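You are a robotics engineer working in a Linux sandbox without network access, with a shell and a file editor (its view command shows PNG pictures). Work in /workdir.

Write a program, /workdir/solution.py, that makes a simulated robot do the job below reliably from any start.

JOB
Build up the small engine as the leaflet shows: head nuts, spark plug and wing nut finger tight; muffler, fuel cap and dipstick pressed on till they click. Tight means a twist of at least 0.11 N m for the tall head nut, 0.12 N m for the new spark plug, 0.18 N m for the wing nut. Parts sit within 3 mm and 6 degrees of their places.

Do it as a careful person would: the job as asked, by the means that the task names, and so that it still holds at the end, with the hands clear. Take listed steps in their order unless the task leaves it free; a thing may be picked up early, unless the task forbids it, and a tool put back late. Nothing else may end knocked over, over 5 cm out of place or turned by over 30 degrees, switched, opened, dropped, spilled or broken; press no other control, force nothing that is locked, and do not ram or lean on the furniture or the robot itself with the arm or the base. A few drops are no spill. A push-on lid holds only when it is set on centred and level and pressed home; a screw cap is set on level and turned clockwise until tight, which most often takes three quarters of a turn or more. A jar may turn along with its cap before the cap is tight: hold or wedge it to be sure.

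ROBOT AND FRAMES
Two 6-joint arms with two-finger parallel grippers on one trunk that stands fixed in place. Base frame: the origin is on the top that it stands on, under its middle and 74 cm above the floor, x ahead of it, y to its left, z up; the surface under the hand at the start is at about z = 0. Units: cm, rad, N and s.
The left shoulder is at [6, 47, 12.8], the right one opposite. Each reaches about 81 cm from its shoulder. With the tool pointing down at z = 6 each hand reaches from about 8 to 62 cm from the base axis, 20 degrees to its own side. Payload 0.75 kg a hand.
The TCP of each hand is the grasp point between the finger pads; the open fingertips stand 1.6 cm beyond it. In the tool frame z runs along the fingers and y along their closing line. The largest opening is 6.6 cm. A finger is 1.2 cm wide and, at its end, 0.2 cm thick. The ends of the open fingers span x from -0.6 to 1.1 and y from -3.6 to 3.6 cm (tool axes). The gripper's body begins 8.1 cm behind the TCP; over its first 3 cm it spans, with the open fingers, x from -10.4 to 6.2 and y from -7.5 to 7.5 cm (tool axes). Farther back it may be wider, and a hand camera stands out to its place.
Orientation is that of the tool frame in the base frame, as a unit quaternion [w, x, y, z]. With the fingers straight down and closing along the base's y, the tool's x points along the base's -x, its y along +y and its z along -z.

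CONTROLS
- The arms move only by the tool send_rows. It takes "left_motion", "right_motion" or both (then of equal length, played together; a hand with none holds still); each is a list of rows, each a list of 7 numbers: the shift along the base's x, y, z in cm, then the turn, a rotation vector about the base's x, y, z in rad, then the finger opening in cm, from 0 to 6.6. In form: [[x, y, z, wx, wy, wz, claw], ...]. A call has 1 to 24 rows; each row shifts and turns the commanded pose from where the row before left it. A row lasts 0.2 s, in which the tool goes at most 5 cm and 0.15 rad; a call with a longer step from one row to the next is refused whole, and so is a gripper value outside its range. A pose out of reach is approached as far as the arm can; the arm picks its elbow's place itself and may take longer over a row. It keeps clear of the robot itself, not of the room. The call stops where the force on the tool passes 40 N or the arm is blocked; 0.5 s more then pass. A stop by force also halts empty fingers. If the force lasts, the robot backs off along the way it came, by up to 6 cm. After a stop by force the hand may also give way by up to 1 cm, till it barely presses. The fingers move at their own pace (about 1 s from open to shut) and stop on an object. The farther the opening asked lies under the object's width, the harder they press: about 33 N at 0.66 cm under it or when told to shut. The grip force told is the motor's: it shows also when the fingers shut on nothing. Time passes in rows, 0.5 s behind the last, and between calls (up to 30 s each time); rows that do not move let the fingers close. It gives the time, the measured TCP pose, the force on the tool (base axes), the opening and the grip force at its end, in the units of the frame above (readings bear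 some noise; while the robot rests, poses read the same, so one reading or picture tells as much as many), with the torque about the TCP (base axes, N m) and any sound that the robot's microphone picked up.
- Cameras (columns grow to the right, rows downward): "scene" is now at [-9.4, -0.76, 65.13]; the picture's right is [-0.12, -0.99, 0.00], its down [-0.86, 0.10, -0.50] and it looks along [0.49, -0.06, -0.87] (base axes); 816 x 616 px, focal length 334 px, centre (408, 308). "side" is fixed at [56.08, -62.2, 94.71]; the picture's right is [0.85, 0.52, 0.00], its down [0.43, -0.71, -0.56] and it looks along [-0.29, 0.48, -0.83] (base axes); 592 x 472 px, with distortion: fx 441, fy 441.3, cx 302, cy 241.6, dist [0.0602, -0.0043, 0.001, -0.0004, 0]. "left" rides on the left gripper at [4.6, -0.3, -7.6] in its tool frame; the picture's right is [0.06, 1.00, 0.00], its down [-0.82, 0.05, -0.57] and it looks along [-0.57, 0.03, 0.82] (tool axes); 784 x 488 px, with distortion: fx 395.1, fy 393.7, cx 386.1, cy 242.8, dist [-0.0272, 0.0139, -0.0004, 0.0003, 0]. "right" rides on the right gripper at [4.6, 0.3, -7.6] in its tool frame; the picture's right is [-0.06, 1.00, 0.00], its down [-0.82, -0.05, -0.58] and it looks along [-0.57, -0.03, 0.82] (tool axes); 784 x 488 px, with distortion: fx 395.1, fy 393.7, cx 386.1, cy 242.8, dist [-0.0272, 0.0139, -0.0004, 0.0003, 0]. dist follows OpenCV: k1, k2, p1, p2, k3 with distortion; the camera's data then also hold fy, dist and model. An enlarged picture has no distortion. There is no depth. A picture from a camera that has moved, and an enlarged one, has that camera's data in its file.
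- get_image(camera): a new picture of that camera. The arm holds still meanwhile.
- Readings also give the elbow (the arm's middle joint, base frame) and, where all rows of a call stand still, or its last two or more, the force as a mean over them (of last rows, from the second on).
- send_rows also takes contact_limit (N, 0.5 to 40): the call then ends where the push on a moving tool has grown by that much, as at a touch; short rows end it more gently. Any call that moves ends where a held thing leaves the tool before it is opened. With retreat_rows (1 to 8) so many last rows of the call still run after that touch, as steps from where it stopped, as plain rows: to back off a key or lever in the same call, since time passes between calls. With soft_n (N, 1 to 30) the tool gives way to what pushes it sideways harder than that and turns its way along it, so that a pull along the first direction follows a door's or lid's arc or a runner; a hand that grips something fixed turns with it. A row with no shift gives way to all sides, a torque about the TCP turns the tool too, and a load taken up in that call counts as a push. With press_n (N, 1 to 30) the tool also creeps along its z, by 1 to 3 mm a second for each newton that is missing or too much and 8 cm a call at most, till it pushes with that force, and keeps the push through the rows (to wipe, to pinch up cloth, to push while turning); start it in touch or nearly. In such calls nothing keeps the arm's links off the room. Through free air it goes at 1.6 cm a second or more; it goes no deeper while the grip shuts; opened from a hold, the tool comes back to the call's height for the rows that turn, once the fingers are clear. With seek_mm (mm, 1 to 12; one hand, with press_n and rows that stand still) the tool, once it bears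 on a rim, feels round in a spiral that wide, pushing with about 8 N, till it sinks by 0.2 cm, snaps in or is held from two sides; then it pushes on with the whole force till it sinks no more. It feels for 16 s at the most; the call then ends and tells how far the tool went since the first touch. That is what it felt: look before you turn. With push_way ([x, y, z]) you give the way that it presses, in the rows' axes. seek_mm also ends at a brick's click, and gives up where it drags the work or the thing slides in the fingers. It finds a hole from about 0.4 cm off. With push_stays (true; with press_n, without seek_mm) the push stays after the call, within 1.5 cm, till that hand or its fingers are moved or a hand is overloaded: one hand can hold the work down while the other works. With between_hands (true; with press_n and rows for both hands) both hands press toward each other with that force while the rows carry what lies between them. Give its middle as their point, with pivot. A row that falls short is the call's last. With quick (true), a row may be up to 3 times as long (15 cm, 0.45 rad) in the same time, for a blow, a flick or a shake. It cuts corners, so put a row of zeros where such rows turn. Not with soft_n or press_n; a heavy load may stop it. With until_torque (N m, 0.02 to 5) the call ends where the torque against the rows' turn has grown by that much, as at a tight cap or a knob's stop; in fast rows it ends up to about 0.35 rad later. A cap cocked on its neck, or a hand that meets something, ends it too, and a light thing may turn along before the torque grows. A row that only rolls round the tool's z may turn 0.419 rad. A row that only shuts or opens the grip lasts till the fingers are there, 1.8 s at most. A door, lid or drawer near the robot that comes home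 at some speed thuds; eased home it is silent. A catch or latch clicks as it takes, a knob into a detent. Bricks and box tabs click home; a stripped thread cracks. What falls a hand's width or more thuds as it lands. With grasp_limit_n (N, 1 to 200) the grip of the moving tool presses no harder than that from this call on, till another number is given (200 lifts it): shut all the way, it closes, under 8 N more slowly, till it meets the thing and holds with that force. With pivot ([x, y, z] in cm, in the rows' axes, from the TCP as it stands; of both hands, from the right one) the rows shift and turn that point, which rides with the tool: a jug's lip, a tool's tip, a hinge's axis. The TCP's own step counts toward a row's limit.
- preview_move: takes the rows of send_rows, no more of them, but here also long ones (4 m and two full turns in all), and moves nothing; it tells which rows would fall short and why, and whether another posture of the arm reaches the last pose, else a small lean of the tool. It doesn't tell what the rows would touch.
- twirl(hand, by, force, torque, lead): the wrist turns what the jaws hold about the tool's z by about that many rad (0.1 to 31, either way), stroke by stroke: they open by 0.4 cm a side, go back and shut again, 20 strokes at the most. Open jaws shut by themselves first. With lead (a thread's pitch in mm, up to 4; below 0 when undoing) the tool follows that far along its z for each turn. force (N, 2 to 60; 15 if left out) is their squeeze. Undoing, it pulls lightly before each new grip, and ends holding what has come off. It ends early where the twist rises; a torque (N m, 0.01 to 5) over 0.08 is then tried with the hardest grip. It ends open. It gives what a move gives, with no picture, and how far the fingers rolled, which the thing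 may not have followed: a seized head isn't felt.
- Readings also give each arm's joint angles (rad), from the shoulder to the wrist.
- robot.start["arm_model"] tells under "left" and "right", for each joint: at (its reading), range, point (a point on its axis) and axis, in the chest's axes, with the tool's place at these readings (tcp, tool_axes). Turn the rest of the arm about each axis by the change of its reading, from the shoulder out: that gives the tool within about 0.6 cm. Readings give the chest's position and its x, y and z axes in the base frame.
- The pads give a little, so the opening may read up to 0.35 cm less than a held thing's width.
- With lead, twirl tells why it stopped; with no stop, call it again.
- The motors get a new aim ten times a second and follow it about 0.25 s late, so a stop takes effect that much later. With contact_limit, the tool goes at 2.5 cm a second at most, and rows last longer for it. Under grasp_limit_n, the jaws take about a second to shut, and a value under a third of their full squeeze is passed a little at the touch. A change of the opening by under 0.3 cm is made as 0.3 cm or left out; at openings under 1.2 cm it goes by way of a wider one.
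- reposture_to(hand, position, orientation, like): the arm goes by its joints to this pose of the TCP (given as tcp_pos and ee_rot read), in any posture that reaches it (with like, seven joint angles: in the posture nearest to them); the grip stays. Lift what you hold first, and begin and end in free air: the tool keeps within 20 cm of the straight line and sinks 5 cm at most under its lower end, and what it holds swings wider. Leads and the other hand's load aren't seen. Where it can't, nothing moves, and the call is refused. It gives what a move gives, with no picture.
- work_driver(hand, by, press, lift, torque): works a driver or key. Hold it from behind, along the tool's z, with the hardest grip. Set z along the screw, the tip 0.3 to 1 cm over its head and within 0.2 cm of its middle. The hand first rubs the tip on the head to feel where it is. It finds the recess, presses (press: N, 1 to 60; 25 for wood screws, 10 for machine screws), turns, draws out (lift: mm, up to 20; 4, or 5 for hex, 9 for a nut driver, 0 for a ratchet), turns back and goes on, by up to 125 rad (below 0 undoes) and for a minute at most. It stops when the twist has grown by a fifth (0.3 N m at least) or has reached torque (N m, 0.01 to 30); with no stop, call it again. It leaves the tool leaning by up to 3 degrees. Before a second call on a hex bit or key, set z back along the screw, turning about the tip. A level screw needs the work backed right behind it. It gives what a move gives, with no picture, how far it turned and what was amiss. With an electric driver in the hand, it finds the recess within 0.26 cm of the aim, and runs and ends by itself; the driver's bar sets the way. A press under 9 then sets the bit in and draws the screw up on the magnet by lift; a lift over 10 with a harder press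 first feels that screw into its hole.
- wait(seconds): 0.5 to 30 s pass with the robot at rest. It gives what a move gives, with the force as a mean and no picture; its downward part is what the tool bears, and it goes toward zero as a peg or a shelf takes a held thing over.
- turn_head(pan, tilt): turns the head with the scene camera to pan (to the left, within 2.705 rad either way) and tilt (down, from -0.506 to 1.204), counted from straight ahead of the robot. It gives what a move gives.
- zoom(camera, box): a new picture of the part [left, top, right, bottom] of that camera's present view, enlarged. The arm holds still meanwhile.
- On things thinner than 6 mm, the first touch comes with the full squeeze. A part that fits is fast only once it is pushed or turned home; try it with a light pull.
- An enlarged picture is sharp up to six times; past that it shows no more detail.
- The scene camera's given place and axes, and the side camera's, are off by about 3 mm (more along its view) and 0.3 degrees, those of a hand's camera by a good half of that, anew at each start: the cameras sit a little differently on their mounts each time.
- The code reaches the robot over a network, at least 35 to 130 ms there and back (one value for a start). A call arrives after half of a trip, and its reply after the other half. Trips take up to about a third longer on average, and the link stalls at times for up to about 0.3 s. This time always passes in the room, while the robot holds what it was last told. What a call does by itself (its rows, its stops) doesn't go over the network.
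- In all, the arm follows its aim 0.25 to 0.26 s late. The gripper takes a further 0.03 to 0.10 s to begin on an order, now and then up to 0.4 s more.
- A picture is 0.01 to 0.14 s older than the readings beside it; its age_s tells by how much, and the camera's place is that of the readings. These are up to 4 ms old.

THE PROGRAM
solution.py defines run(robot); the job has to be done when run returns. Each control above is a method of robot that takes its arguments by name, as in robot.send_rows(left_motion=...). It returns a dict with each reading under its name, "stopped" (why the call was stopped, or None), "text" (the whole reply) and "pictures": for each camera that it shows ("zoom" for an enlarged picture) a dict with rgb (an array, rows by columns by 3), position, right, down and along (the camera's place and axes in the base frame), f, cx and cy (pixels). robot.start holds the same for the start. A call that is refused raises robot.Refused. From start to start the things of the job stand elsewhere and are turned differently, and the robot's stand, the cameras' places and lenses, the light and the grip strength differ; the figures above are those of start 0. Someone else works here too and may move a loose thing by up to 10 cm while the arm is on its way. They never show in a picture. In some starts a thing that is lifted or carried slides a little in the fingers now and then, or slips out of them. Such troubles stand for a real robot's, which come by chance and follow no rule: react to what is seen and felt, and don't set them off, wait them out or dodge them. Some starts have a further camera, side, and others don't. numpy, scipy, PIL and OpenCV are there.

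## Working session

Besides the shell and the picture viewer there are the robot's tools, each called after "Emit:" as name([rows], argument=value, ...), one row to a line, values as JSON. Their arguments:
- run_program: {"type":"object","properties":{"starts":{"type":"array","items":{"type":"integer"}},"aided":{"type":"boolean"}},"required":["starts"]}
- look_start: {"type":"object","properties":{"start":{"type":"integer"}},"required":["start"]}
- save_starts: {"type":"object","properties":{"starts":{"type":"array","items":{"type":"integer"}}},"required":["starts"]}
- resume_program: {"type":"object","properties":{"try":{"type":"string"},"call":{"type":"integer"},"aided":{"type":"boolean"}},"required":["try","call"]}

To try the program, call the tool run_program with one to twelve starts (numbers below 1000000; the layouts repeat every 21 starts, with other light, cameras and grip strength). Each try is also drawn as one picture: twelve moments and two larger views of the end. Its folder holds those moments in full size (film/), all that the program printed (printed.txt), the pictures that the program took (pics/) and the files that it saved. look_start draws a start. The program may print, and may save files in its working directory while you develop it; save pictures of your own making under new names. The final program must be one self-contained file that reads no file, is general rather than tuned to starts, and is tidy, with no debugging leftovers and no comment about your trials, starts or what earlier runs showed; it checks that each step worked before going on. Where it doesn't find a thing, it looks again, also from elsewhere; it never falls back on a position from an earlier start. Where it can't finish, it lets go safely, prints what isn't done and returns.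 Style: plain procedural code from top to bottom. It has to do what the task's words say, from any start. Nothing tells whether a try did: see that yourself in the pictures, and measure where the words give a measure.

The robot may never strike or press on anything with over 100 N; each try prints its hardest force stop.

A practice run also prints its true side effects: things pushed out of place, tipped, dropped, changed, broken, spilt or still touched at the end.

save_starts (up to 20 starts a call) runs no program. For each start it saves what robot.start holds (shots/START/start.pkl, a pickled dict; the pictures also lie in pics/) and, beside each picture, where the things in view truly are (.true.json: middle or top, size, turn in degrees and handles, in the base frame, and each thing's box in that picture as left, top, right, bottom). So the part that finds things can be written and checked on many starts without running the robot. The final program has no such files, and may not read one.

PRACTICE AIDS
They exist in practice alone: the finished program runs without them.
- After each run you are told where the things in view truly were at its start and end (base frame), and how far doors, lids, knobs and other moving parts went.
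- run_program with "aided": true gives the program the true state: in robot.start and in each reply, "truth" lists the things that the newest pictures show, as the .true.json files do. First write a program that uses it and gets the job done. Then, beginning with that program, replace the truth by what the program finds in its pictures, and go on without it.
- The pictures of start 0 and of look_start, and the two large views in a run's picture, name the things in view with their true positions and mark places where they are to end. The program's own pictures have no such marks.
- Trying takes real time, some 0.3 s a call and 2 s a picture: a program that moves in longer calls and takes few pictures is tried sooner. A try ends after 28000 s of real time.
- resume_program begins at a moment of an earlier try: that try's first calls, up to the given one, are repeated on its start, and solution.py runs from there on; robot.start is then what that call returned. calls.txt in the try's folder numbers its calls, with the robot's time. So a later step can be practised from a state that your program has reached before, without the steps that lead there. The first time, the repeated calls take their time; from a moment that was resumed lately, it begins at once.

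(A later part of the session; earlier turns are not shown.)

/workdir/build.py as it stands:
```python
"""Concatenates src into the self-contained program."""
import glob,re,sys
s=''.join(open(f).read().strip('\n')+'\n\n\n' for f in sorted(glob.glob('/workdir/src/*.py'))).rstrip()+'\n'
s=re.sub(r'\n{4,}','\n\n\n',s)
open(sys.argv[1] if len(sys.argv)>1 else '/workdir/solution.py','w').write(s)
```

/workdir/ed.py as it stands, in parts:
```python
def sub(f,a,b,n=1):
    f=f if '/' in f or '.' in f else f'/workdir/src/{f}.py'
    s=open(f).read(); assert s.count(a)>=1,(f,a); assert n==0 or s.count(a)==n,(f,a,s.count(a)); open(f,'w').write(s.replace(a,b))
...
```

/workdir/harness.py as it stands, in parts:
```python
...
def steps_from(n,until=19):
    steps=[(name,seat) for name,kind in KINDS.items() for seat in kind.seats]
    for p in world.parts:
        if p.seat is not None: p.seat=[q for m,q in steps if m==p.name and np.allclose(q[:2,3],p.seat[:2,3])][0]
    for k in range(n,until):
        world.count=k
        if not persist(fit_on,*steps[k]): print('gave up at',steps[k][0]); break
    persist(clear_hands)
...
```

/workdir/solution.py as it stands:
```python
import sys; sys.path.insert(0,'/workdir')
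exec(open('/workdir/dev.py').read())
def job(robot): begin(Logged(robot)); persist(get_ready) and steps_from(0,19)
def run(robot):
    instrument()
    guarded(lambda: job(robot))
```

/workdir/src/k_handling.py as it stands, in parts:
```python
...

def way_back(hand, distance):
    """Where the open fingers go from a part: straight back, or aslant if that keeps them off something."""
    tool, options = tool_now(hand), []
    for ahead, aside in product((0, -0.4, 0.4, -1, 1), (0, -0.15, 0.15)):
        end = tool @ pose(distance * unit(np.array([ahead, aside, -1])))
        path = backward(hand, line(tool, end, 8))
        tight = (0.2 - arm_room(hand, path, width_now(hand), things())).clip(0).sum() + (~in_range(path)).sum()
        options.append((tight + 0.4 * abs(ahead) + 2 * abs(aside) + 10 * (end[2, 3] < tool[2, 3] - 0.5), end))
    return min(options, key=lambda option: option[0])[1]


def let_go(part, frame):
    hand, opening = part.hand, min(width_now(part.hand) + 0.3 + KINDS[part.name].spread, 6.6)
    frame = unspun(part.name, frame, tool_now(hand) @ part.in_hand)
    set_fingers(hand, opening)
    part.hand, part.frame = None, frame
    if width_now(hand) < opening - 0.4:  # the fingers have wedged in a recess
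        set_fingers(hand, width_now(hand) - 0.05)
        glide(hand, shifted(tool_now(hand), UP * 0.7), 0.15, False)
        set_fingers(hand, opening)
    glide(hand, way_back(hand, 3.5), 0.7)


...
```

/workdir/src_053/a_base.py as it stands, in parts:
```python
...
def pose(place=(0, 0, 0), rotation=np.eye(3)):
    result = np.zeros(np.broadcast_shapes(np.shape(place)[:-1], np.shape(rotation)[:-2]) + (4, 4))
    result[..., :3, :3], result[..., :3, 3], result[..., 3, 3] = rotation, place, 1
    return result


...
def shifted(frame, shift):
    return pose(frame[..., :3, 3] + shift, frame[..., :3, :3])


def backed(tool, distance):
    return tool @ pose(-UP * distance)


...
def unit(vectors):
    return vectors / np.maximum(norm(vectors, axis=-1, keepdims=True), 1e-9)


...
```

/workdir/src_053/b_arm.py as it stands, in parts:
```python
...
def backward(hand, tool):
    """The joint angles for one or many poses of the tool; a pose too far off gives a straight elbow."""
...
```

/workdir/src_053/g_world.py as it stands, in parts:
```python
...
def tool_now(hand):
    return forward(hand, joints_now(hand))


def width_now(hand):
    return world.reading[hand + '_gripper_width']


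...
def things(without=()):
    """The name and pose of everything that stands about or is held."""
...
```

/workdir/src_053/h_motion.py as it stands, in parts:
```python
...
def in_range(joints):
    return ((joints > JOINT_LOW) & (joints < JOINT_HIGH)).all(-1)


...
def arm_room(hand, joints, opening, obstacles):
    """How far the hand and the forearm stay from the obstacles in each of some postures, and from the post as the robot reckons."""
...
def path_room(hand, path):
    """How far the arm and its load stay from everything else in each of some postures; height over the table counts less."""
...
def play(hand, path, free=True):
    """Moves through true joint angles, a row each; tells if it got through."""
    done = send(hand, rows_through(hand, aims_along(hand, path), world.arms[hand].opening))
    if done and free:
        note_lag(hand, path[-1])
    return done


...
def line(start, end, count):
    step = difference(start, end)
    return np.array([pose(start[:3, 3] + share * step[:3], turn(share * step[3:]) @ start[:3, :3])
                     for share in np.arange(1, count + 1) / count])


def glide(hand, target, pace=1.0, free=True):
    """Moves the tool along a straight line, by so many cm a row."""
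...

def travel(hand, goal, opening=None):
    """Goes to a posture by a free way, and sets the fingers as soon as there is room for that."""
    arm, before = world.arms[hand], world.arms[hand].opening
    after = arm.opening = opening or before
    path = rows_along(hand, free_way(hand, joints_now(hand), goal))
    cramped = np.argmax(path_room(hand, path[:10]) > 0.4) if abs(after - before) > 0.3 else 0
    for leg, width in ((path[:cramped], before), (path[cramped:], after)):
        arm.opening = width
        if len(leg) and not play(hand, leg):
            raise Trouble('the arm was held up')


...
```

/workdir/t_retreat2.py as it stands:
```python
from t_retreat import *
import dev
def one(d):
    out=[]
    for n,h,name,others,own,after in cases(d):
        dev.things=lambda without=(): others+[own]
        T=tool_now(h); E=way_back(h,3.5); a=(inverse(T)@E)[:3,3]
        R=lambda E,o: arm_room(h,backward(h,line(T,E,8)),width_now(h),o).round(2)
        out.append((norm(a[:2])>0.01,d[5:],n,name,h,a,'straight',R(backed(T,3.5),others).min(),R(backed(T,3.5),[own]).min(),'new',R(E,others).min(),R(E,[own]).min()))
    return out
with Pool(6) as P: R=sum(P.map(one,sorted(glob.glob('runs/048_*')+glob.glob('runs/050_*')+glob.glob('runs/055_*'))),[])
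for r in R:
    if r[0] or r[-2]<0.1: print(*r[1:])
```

```bash
cd /workdir && python3 - <<'E'
from ed import *
s=open('src/k_handling.py').read()
a=s.index("    tool, options = tool_now(hand), []\n    for ahead, aside"); b=s.index("def let_go(")
s=s[:a]+'''    tool, options = tool_now(hand), []
    for slant in (0, -0.4, 0.4, -1, 1):
        end = tool @ pose(distance * unit(np.array([slant, 0, -1])))
        path = backward(hand, line(tool, end, 8))
        if not slant or in_range(path).all() and end[2, 3] > tool[2, 3] - 0.5:
            options.append(((0.2 - arm_room(hand, path, width_now(hand), things())).clip(0).sum() + 0.4 * abs(slant), end))
    return min(options, key=lambda option: option[0])[1]


'''+s[b:]
open('src/k_handling.py','w').write(s)
E
python3 t_retreat2.py; awk '/STEP wing nut/{f=1} /STEP strainer/{f=0} f' runs/055_start224/log.txt | grep -v -E "engine|roll|settle" | cut -c1-200 | head -50;  python3 rawlog.py 055_start224 1010 1018 right | cut -c1-220
```

```text
048_start112 1375 muffler left [-1.3   0.   -3.25] straight -0.15 0.34 new 0.65 0.34
050_start116 1351 muffler left [-1.3   0.   -3.25] straight -0.16 0.26 new 0.7 0.26
050_start121 785 head nut right [ 1.3   0.   -3.25] straight -0.39 -0.39 new 0.63 0.45
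050_start123 119 intake valve right [ 0.   0.  -3.5] straight 0.06 0.6 new 0.06 0.6
050_start125 1424 muffler left [-1.3  -0.   -3.25] straight -0.42 0.48 new 0.55 0.48
055_start210 1294 muffler left [-1.3   0.   -3.25] straight -0.48 0.45 new 0.39 0.45
055_start224 1015 wing nut right [ 2.47 -0.   -2.47] straight -2.39 -2.39 new -1.01 -1.01
055_start230 1298 muffler left [-1.3   0.   -3.25] straight -0.47 0.49 new 0.46 0.49
[934|1343s] STEP wing nut
[934|1343s]   plan wing nut at [22.3 -6.5  0.8] inf
[934|1343s]   plan wing nut at [22.3 -6.5  0.8] 6.01 right lean 52 [1.27 0.   1.55] [ 1.3  0.2  2.3 -1.9  0.3  1.7] [1.  0.3 2.4 1.5 0.8 0.7]
[937|1358s]   part wing nut True score 0.56 n 257 off [ 0.04  0.12 -0.1 ] [0.1 2.3 0.2]
[941|1361s]   part wing nut True score 0.56 n 423 off [-0.    0.01 -0.01] [-0.6  1.8 -0.5]
[944|1364s]   part wing nut True score 0.57 n 540 off [-0.    0.01 -0.02] [-0.8  2.2 -0.1]
[948|1371s]   fingers (0,) w=0.32 g=28.5 F=[-2.2, -4.8, 7.0] M=[-0.24, -0.17, -0.07]
[950|1372s]   held wing nut score 0.08 (0.08/0.18) n 28 off [-0.07 -0.13  0.  ] [0.6 0.1 0.8] w=0.0
[950|1372s] TROUBLE the wing nut is not in the hand ['bring:295', 'take:202', '<lambda>:48', 'sight_held:103']
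[952|1379s] STEP wing nut
[959|1379s]  found with scene missing []
[959|1379s] survey: dipstick[ 45 -30] muffler[38 53] fuel cap[16 26] strainer[45 28] wing nut[22 -7]
[959|1379s] == checkpoint survey
[959|1379s]   plan wing nut at [22.5 -5.6  0.8] inf
[959|1379s]   plan wing nut at [22.5 -5.6  0.8] 6.01 right lean 90 [0.   0.45 0.46] [ 1.4  0.4  1.8 -0.6  1.  -1.3] [ 1.5  0.1  2.3 -0.5  0.3 -1. ]
[962|1402s]   part wing nut True score 0.65 n 192 off [ 0.    0.05 -0.12] [-0.   2.7  0.2]
[965|1405s]   part wing nut True score 0.63 n 363 off [ 0.01  0.04 -0.16] [-0.   3.1  0.4]
[968|1407s]   part wing nut True score 0.63 n 513 off [ 0.01  0.04 -0.15] [-0.1  2.9  0.6]
[971|1412s]   fingers (0,) w=0.85 g=29.0 F=[-0.5, 0.7, -0.4] M=[-0.09, 0.08, -0.01]
[973|1413s]   held wing nut score 0.67 (0.67/0.81) n 80 off [ 0.04 -0.03  0.  ] [ 0.6  0.  -1.6] w=0.85
[973|1413s]   revise 0.09 0.03
[977|1420s]   fingers (1.95,) w=1.94 g=0.0 F=[-1.3, 0.3, 0.0] M=[-0.09, -0.03, -0.06]
[978|1422s]   plan wing nut at [14.7 -8.1  1.1] 4.01 right lean 97 [0.   0.   1.25] [ 1.3  0.1  2.2  0.1  0.5 -0.1] [ 1.5  0.5  1.7 -1.6  1.8 -1. ]
[978|1422s]   plan wing nut at [14.7 -8.1  1.1] 3.11 left lean 119 [0.   0.   1.25] [-1.4  0.9  0.9 -0.   1.3  0.4] [-1.4  0.9  0.8  0.1  1.4 -0.5]
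[980|1430s]   part wing nut True score 0.60 n 221 off [-0.1   0.22 -0.17] [-0.5 -2.  -1.5]
[986|1435s]   part wing nut True score 0.60 n 460 off [-0.1   0.19 -0.1 ] [-0.9 -3.9 -2.8]
[988|1437s]   part wing nut True score 0.59 n 697 off [-0.11  0.13 -0.01] [-0.  -0.  -0.1]
[993|1443s]   fingers (0,) w=3.46 g=28.9 F=[1.7, 0.2, 0.1] M=[0.1, -0.02, 0.05]
[995|1444s]   held wing nut score 0.67 (0.67/0.67) n 217 off [-0.12 -0.07 -0.04] [ 0.1 -0.3 -0.9] w=3.46
[995|1444s]   revise 0.33 0.02
[1001|1457s]   held wing nut score 0.69 (0.69/0.70) n 253 off [0.   0.   0.07] [-0.   0.6  0.2] w=3.46
[1006|1459s]   held wing nut score 0.68 (0.68/0.69) n 473 off [-0.04  0.02  0.08] [ 0.   0.3 -0. ] w=3.46
[1010|1464s]   over seat [ 0.05 -0.02  0.52] w=3.46 g=28.9 F=[0.6, 2.1, 4.3] M=[-0.17, 0.2, 0.0]
[1010|1464s]   over seat [ 0.05 -0.02  0.52] w=3.46 g=28.9 F=[0.6, 2.1, 4.3] M=[-0.17, 0.2, 0.0]
[1011|1465s]   fingers (4.56,) w=4.56 g=0.1 F=[-0.5, -1.0, -0.2] M=[-0.01, 0.03, 0.11]
[1015|1467s]   seated wing nut 0.59 score 0.65 n 722 at [ 0.01 -0.02  0.53] tilt 0.8
[1019|1474s]   seated wing nut 0.56 score 0.62 n 615 at [-0.    0.02  0.58] tilt 0.5
[1105|1611s]   seated wing nut -0.03 score 0.65 n 608 at [ 0.02 -0.01 -0.03] tilt 0.9
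[1105|1611s]   truth []
[1105|1611s] == checkpoint done wing nut
1010 send_r 4 [-0.02 -0.12 -0.88] -> [27.47, -7.57, 20.22] q [1.52, 0.522, 0.0, 1.669, -1.522, 1.791, -0.946] F [0.6, 2.1, 4.3] [-0.17, 0.2, 0.0]  []
1011 send_r 3 [0.06 0.02 0.67] -> [27.47, -7.57, 20.22] q [1.52, 0.522, 0.0, 1.669, -1.522, 1.792, -0.946] F [-0.5, -1.0, -0.2] [-0.01, 0.03, 0.11]  []
1012 send_r 6 [-3.54  1.14 -0.8 ] -> [24.19, -6.66, 19.75] q [1.593, 0.557, 0.0, 1.627, -1.484, 1.855, -0.946] F [0.9, -9.5, 1.4] [0.13, -0.02, 0.21]  []
1016 send_r 21 [ 4.96 -1.39  6.1 ] -> [29.12, -7.83, 24.59] q [1.042, 0.333, 0.0, 1.059, -0.009, 1.723, -0.293] F [1.5, -0.1, -3.9] [-0.14, -0.04, 0.12]  []
```

```bash
cd /workdir && python3 - <<'E'
from ed import *
sub('src/k_handling.py','''def way_back(hand, distance):
    """Where the open fingers go from a part: straight back, or aslant if that keeps them off something."""
    tool, options = tool_now(hand), []
    for slant in (0, -0.4, 0.4, -1, 1):
''','''def way_back(hand):
    """Where the open fingers go from a part: straight back, or aslant or less far if that keeps them off something."""
    tool, options = tool_now(hand), []
    for slant, distance in product((0, -0.4, 0.4, -1, 1), (3.5, 2.3)):
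''')
sub('src/k_handling.py','''            options.append(((0.2 - arm_room(hand, path, width_now(hand), things())).clip(0).sum() + 0.4 * abs(slant), end))
''','''            tightness = (0.2 - arm_room(hand, path, width_now(hand), things())).clip(0).mean()
            options.append((distance * tightness + 0.15 * abs(slant) - 0.1 * distance, end))
''')
sub('src/k_handling.py','way_back(hand, 3.5)','way_back(hand)')
sub('src/h_motion.py','''def travel(hand, goal, opening=None):''','''def ease_off(hand):
    """Moves a hand that has run into something a little way towards the most room."""
    ways = unit(np.array(list(product((0.0, 1.0, -1.0), repeat=3))))
    tools = [shifted(tool_now(hand), ways * distance) for distance in (0.3, 0.7, 1.5)]
    rooms = np.array([path_room(hand, backward(hand, stage)) for stage in tools])
    if rooms[0, 0] < 0.2:
        glide(hand, tools[-1][rooms.sum(0).argmax()], 0.3, False)


def travel(hand, goal, opening=None):''')
sub('src/h_motion.py','''        if len(leg) and not play(hand, leg):
''','''        if len(leg) and not play(hand, leg):
            ease_off(hand)
''')
E
sed -i 's/way_back(h,3.5)/way_back(h)/; s/norm(a\[:2\])>0.01/a[2]>-3.49/' t_retreat2.py; python3 t_retreat2.py
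cat >> harness.py <<'E'
def knuckle_test():
    globals()['way_back']=lambda hand: backed(tool_now(hand),3.5)
    steps_from(18)
E
./mk.sh 055_start210 1254 18
```

```text
048_start112 1375 muffler left [-1.3   0.   -3.25] straight -0.15 0.34 new 0.65 0.34
050_start116 1351 muffler left [-1.3   0.   -3.25] straight -0.16 0.26 new 0.7 0.26
050_start121 785 head nut right [ 1.3   0.   -3.25] straight -0.39 -0.39 new 0.63 0.45
050_start123 119 intake valve right [ 0.   0.  -3.5] straight 0.06 0.6 new 0.06 0.6
050_start125 1424 muffler left [-1.3  -0.   -3.25] straight -0.42 0.48 new 0.55 0.48
055_start210 1294 muffler left [-1.3   0.   -3.25] straight -0.48 0.45 new 0.39 0.45
055_start220 345 head left [ 1.3   0.   -3.25] straight 0.36 0.02 new 0.48 0.02
055_start224 1015 wing nut right [ 0.  -0.  -2.3] straight -2.39 -2.39 new -0.09 -0.09
055_start230 1298 muffler left [-1.3   0.   -3.25] straight -0.47 0.49 new 0.46 0.49
```

Emit:
resume_program(try="055_start210", call=1254)

```text
start 210: the program ran to its end; ended at 1903 s after 84 calls; force stops 0; side effects: none; picture: runs/056_start210/film.png
truly, at the start (base frame, cm): intake valve middle [32.3, -14.5, 0.7], turned -75.0 degrees; exhaust valve middle [46.8, -5.1, 0.7], turned 37.0 degrees; dowel sleeve middle [34.7, 41.2, 0.7], turned -97.0 degrees; dowel sleeve middle [57.3, 13.1, 0.7], turned 85.0 degrees; copper head gasket middle [49.7, 26.7, 1.3], turned -80.0 degrees; cylinder head middle [18.5, 20.4, 1.5], turned -111.0 degrees; air cleaner pan middle [50.0, 5.9, 0.7], turned -88.0 degrees; pleated element middle [10.1, -0.3, 1.8], turned -158.0 degrees; air cleaner lid middle [20.8, -31.0, 0.6], turned -23.0 degrees; tank strainer middle [20.0, -0.8, 1.6], turned 99.0 degrees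; tall head nut middle [7.6, -25.2, 0.9], turned -25.0 degrees; tall head nut middle [21.6, -46.8, 0.9], turned 81.0 degrees; tall head nut middle [27.5, -21.5, 0.9], turned -105.0 degrees; tall head nut middle [16.9, -19.5, 0.9], turned -143.0 degrees; new spark plug middle [44.0, -32.7, 6.4], turned -96.0 degrees; wing nut middle [36.3, -42.3, 0.8], turned -38.0 degrees
truly, at the end (base frame, cm): intake valve middle [30.4, -0.1, 12.5], turned -137.0 degrees; exhaust valve middle [33.5, -0.1, 12.5], turned 87.0 degrees; dowel sleeve middle [35.6, -1.5, 16.0], turned 41.0 degrees; copper head gasket middle [32.0, 2.5, 16.1], turned -90.0 degrees; cylinder head middle [32.0, 2.4, 17.6], turned -90.0 degrees; air cleaner pan middle [28.9, -8.0, 15.7], turned -89.0 degrees; pleated element middle [29.0, -7.9, 17.1], turned -115.0 degrees; air cleaner lid middle [29.1, -8.0, 18.6], turned -8.0 degrees; tank strainer middle [33.2, 13.8, 14.3], turned -170.0 degrees; tall head nut middle [29.0, 6.5, 19.6], turned -102.0 degrees; tall head nut middle [35.0, 6.5, 19.6], turned -138.0 degrees; tall head nut middle [28.4, -1.5, 19.6], turned 106.0 degrees; tall head nut middle [35.6, -1.5, 19.6], turned -103.0 degrees; new spark plug middle [32.0, 1.2, 21.6], turned 142.0 degrees; wing nut middle [29.0, -8.0, 20.2], turned 141.0 degrees; muffler middle [38.6, -6.3, 16.6], turned 131.0 degrees
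trouble: the muffler sits askew in the fingers
```

```bash
cd /workdir && sed -i 's/distance \* tightness + 0.15 \* abs(slant)/distance * tightness + 0.25 * abs(slant)/' src/k_handling.py && python3 t_retreat2.py | wc -l; grep -v -E "engine|settle" runs/056_start210/log.txt | cut -c1-200; ./mk4.sh "knuckle_test()" 055_start210 1254
```

```text
8
[1254|1765s] STEP muffler
[1254|1765s]   plan muffler at [44.5 38.2  2.2] 3.32 left lean 38 [0.  0.  5.7] [ 0.1  0.9  1.1 -0.6  1.9 -0.4] [-1.   0.5  1.  -0.3  1.   0.4]
[1257|1775s]   part muffler True score 0.64 n 204 off [-0.07  0.14 -0.16] [ 0.3 -0.4  0.1]
[1260|1779s]   part muffler True score 0.62 n 425 off [-0.06  0.14 -0.16] [ 0.4 -0.5  0.1]
[1264|1782s]   part muffler True score 0.62 n 666 off [-0.06  0.14 -0.16] [ 0.3 -0.4 -0. ]
[1273|1791s]   fingers (0,) w=3.97 g=33.4 F=[9.4, 1.6, -0.6] M=[-0.06, 0.14, -0.12]
[1275|1793s]   held muffler score 0.70 (0.70/0.69) n 183 off [-0.12 -0.07  0.08] [ 0.   0.2 -0. ] w=3.97
[1275|1793s]   revise 0.95 0.01
[1275|1793s] TROUBLE the muffler sits askew in the fingers ['bring:312', '<lambda>:48', 'revised:294']
[1280|1823s]   fingers (5.06,) w=5.06 g=0.2 F=[-0.3, -3.3, -0.4] M=[0.21, 0.02, 0.05]
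[1283|1832s] STEP muffler
[1283|1832s]   plan muffler at [14.5 -9.   0. ] 0.27 right lean 8 [0.  0.  3.7] [ 1.4  0.2  2.  -0.   0.8  0. ] [ 0.9  0.5  1.   0.1  1.5 -0.7]
[1285|1837s]   part muffler True score 0.68 n 185 off [ 0.19 -0.    0.06] [0.2 0.2 0. ]
[1287|1839s]   part muffler True score 0.67 n 368 off [ 0.18 -0.    0.06] [0.2 0.2 0. ]
[1290|1841s]   part muffler True score 0.66 n 553 off [0.19 0.01 0.07] [ 0.2  0.2 -0. ]
[1295|1848s]   fingers (0,) w=4.07 g=33.6 F=[-1.2, -2.4, -0.4] M=[0.11, -0.03, -0.06]
[1297|1849s]   held muffler score 0.65 (0.65/0.64) n 163 off [0.06 0.1  0.01] [ 0.   0.1 -0. ] w=4.07
[1297|1849s]   revise 0.19 0.01
[1302|1859s]   held muffler score 0.57 (0.57/0.57) n 427 off [-0.08  0.02  0.1 ] [ 0.1  0.3 -0. ] w=4.07
[1307|1863s]   held muffler score 0.55 (0.55/0.57) n 393 off [-0.02 -0.06 -0.08] [-0.2 -0.3  0. ] w=4.07
[1315|1872s]   over seat [0.03 0.02 1.19] w=4.07 g=33.0 F=[11.7, 16.0, 3.6] M=[-0.13, 0.01, -0.11]
[1315|1872s]   over seat [0.03 0.02 1.19] w=4.07 g=33.0 F=[11.7, 16.0, 3.6] M=[-0.13, 0.01, -0.11]
[1316|1873s]   over seat [0.03 0.05 0.49] w=4.07 g=33.7 F=[0.9, -0.7, 2.7] M=[-0.07, 0.01, -0.13]
[1316|1873s]   over seat [0.03 0.05 0.49] w=4.07 g=33.7 F=[0.9, -0.7, 2.7] M=[-0.07, 0.01, -0.13]
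[1317|1875s]   fingers (5.17,) w=5.17 g=0.0 F=[5.9, 6.5, 0.8] M=[-0.06, 0.13, 0.01]
[1321|1877s]   seated muffler 0.13 score 0.53 n 439 at [ 0.05 -0.02  0.19] tilt 0.4
[1326|1882s]   seated muffler 0.11 score 0.61 n 470 at [ 0.02 -0.    0.11] tilt 0.1
[1327|1885s]   fingers (0,) w=0.0 g=25.4 F=[0.1, 0.3, -1.6] M=[-0.06, -0.08, -0.01]
[1330|1887s]    . {'press_n': 10, 'push_way': [0, 0, -1]} [38.56, -5.7, 22.08] [6.7, 10.6, 16.9] 
[1331|1889s]    ! send_rows heard=snap
[1331|1889s]    . {'press_n': 17, 'push_way': [0, 0, -1]} [38.53, -5.74, 22.0] [3.9, 6.0, 25.0] heard=snap
[1336|1894s]   seated muffler -0.01 score 0.63 n 473 at [ 0.01  0.   -0.01] tilt 0.1
[1336|1894s]   truth []
[1336|1894s] == checkpoint done muffler
[1338|1903s] real 165 cpu 34
```

Emit:
resume_program(try="055_start210", call=1254)

```text
start 210: the program ran to its end; ended at 1868 s after 75 calls; force stops 1, the hardest at 40 N; side effects: none; picture: runs/057_start210/film.png
truly, at the start (base frame, cm): intake valve middle [32.3, -14.5, 0.7], turned -75.0 degrees; exhaust valve middle [46.8, -5.1, 0.7], turned 37.0 degrees; dowel sleeve middle [34.7, 41.2, 0.7], turned -97.0 degrees; dowel sleeve middle [57.3, 13.1, 0.7], turned 85.0 degrees; copper head gasket middle [49.7, 26.7, 1.3], turned -80.0 degrees; cylinder head middle [18.5, 20.4, 1.5], turned -111.0 degrees; air cleaner pan middle [50.0, 5.9, 0.7], turned -88.0 degrees; pleated element middle [10.1, -0.3, 1.8], turned -158.0 degrees; air cleaner lid middle [20.8, -31.0, 0.6], turned -23.0 degrees; tank strainer middle [20.0, -0.8, 1.6], turned 99.0 degrees; tall head nut middle [7.6, -25.2, 0.9], turned -25.0 degrees; tall head nut middle [21.6, -46.8, 0.9], turned 81.0 degrees; tall head nut middle [27.5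, -21.5, 0.9], turned -105.0 degrees; tall head nut middle [16.9, -19.5, 0.9], turned -143.0 degrees; new spark plug middle [44.0, -32.7, 6.4], turned -96.0 degrees; wing nut middle [36.3, -42.3, 0.8], turned -38.0 degrees
truly, at the end (base frame, cm): copper head gasket middle [32.0, 2.5, 16.1], turned -90.0 degrees; cylinder head middle [32.0, 2.4, 17.6], turned -90.0 degrees; air cleaner pan middle [28.9, -8.0, 15.7], turned -89.0 degrees; pleated element middle [29.0, -7.9, 17.1], turned -115.0 degrees; air cleaner lid middle [29.1, -8.0, 18.6], turned -8.0 degrees; tall head nut middle [29.0, 6.5, 19.6], turned -102.0 degrees; tall head nut middle [35.0, 6.5, 19.6], turned -138.0 degrees; tall head nut middle [28.4, -1.5, 19.6], turned 106.0 degrees; tall head nut middle [35.6, -1.5, 19.6], turned -103.0 degrees; new spark plug middle [32.0, 1.2, 21.6], turned 142.0 degrees; wing nut middle [29.0, -8.0, 20.2], turned 141.0 degrees; muffler middle [38.6, -6.3, 16.6], turned 124.0 degrees; fuel cap middle [33.2, 13.7, 15.5], turned 63.0 degrees; dipstick middle [25.2, 9.5, 11.2], turned -79.0 degrees; polish bottle middle [24.5, -77.0, 4.5], turned -90.0 degrees; valve rack middle [44.2, -30.4, 2.0], turned -97.0 degrees
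trouble: the arm was held up
```

```bash
cd /workdir && cp -r src src_057 && python3 build.py && python3 -m py_compile solution.py && wc -l solution.py && awk 'length>135' solution.py | wc -l && diff solution_053.py solution.py | head -150
```

```text
2315 solution.py
0
1222a1223,1231
> def ease_off(hand):
>     """Moves a hand that has run into something a little way towards the most room."""
>     ways = unit(np.array(list(product((0.0, 1.0, -1.0), repeat=3))))
>     tools = [shifted(tool_now(hand), ways * distance) for distance in (0.3, 0.7, 1.5)]
>     rooms = np.array([path_room(hand, backward(hand, stage)) for stage in tools])
>     if rooms[0, 0] < 0.2:
>         glide(hand, tools[-1][rooms.sum(0).argmax()], 0.3, False)
> 
> 
1231a1241
>             ease_off(hand)
1280a1291,1293
>     for grasp in grasps:
>         if name == 'dipstick' and norm((grasp.tool @ world.arms['left'].mount)[:2, 3]) < 5:
>             grasp.cost += 0.7  # the knob would hide the rod from the hand's camera
1730a1744,1750
> def has_missed(part):
>     """Looks whether a held rod has gone down beside its tube, which is not to be felt."""
>     views, seat = views_round(part, part.hand)
>     sight_held(part, views)
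>     return norm((tool_now(part.hand) @ part.in_hand - seat)[:2, 3]) > 0.75
> 
> 
1749c1769
<             if height_over(part, seat) > highest:
---
>             if height_over(part, seat) > highest or part.name == 'dipstick' and height > lowest and has_missed(part):
1758a1779,1790
> def way_back(hand):
>     """Where the open fingers go from a part: straight back, or aslant or less far if that keeps them off something."""
>     tool, options = tool_now(hand), []
>     for slant, distance in product((0, -0.4, 0.4, -1, 1), (3.5, 2.3)):
>         end = tool @ pose(distance * unit(np.array([slant, 0, -1])))
>         path = backward(hand, line(tool, end, 8))
>         if not slant or in_range(path).all() and end[2, 3] > tool[2, 3] - 0.5:
>             tightness = (0.2 - arm_room(hand, path, width_now(hand), things())).clip(0).mean()
>             options.append((distance * tightness + 0.25 * abs(slant) - 0.1 * distance, end))
>     return min(options, key=lambda option: option[0])[1]
> 
> 
1768c1800
<     glide(hand, backed(tool_now(hand), 3.5), 0.7)
---
>     glide(hand, way_back(hand), 0.7)
```

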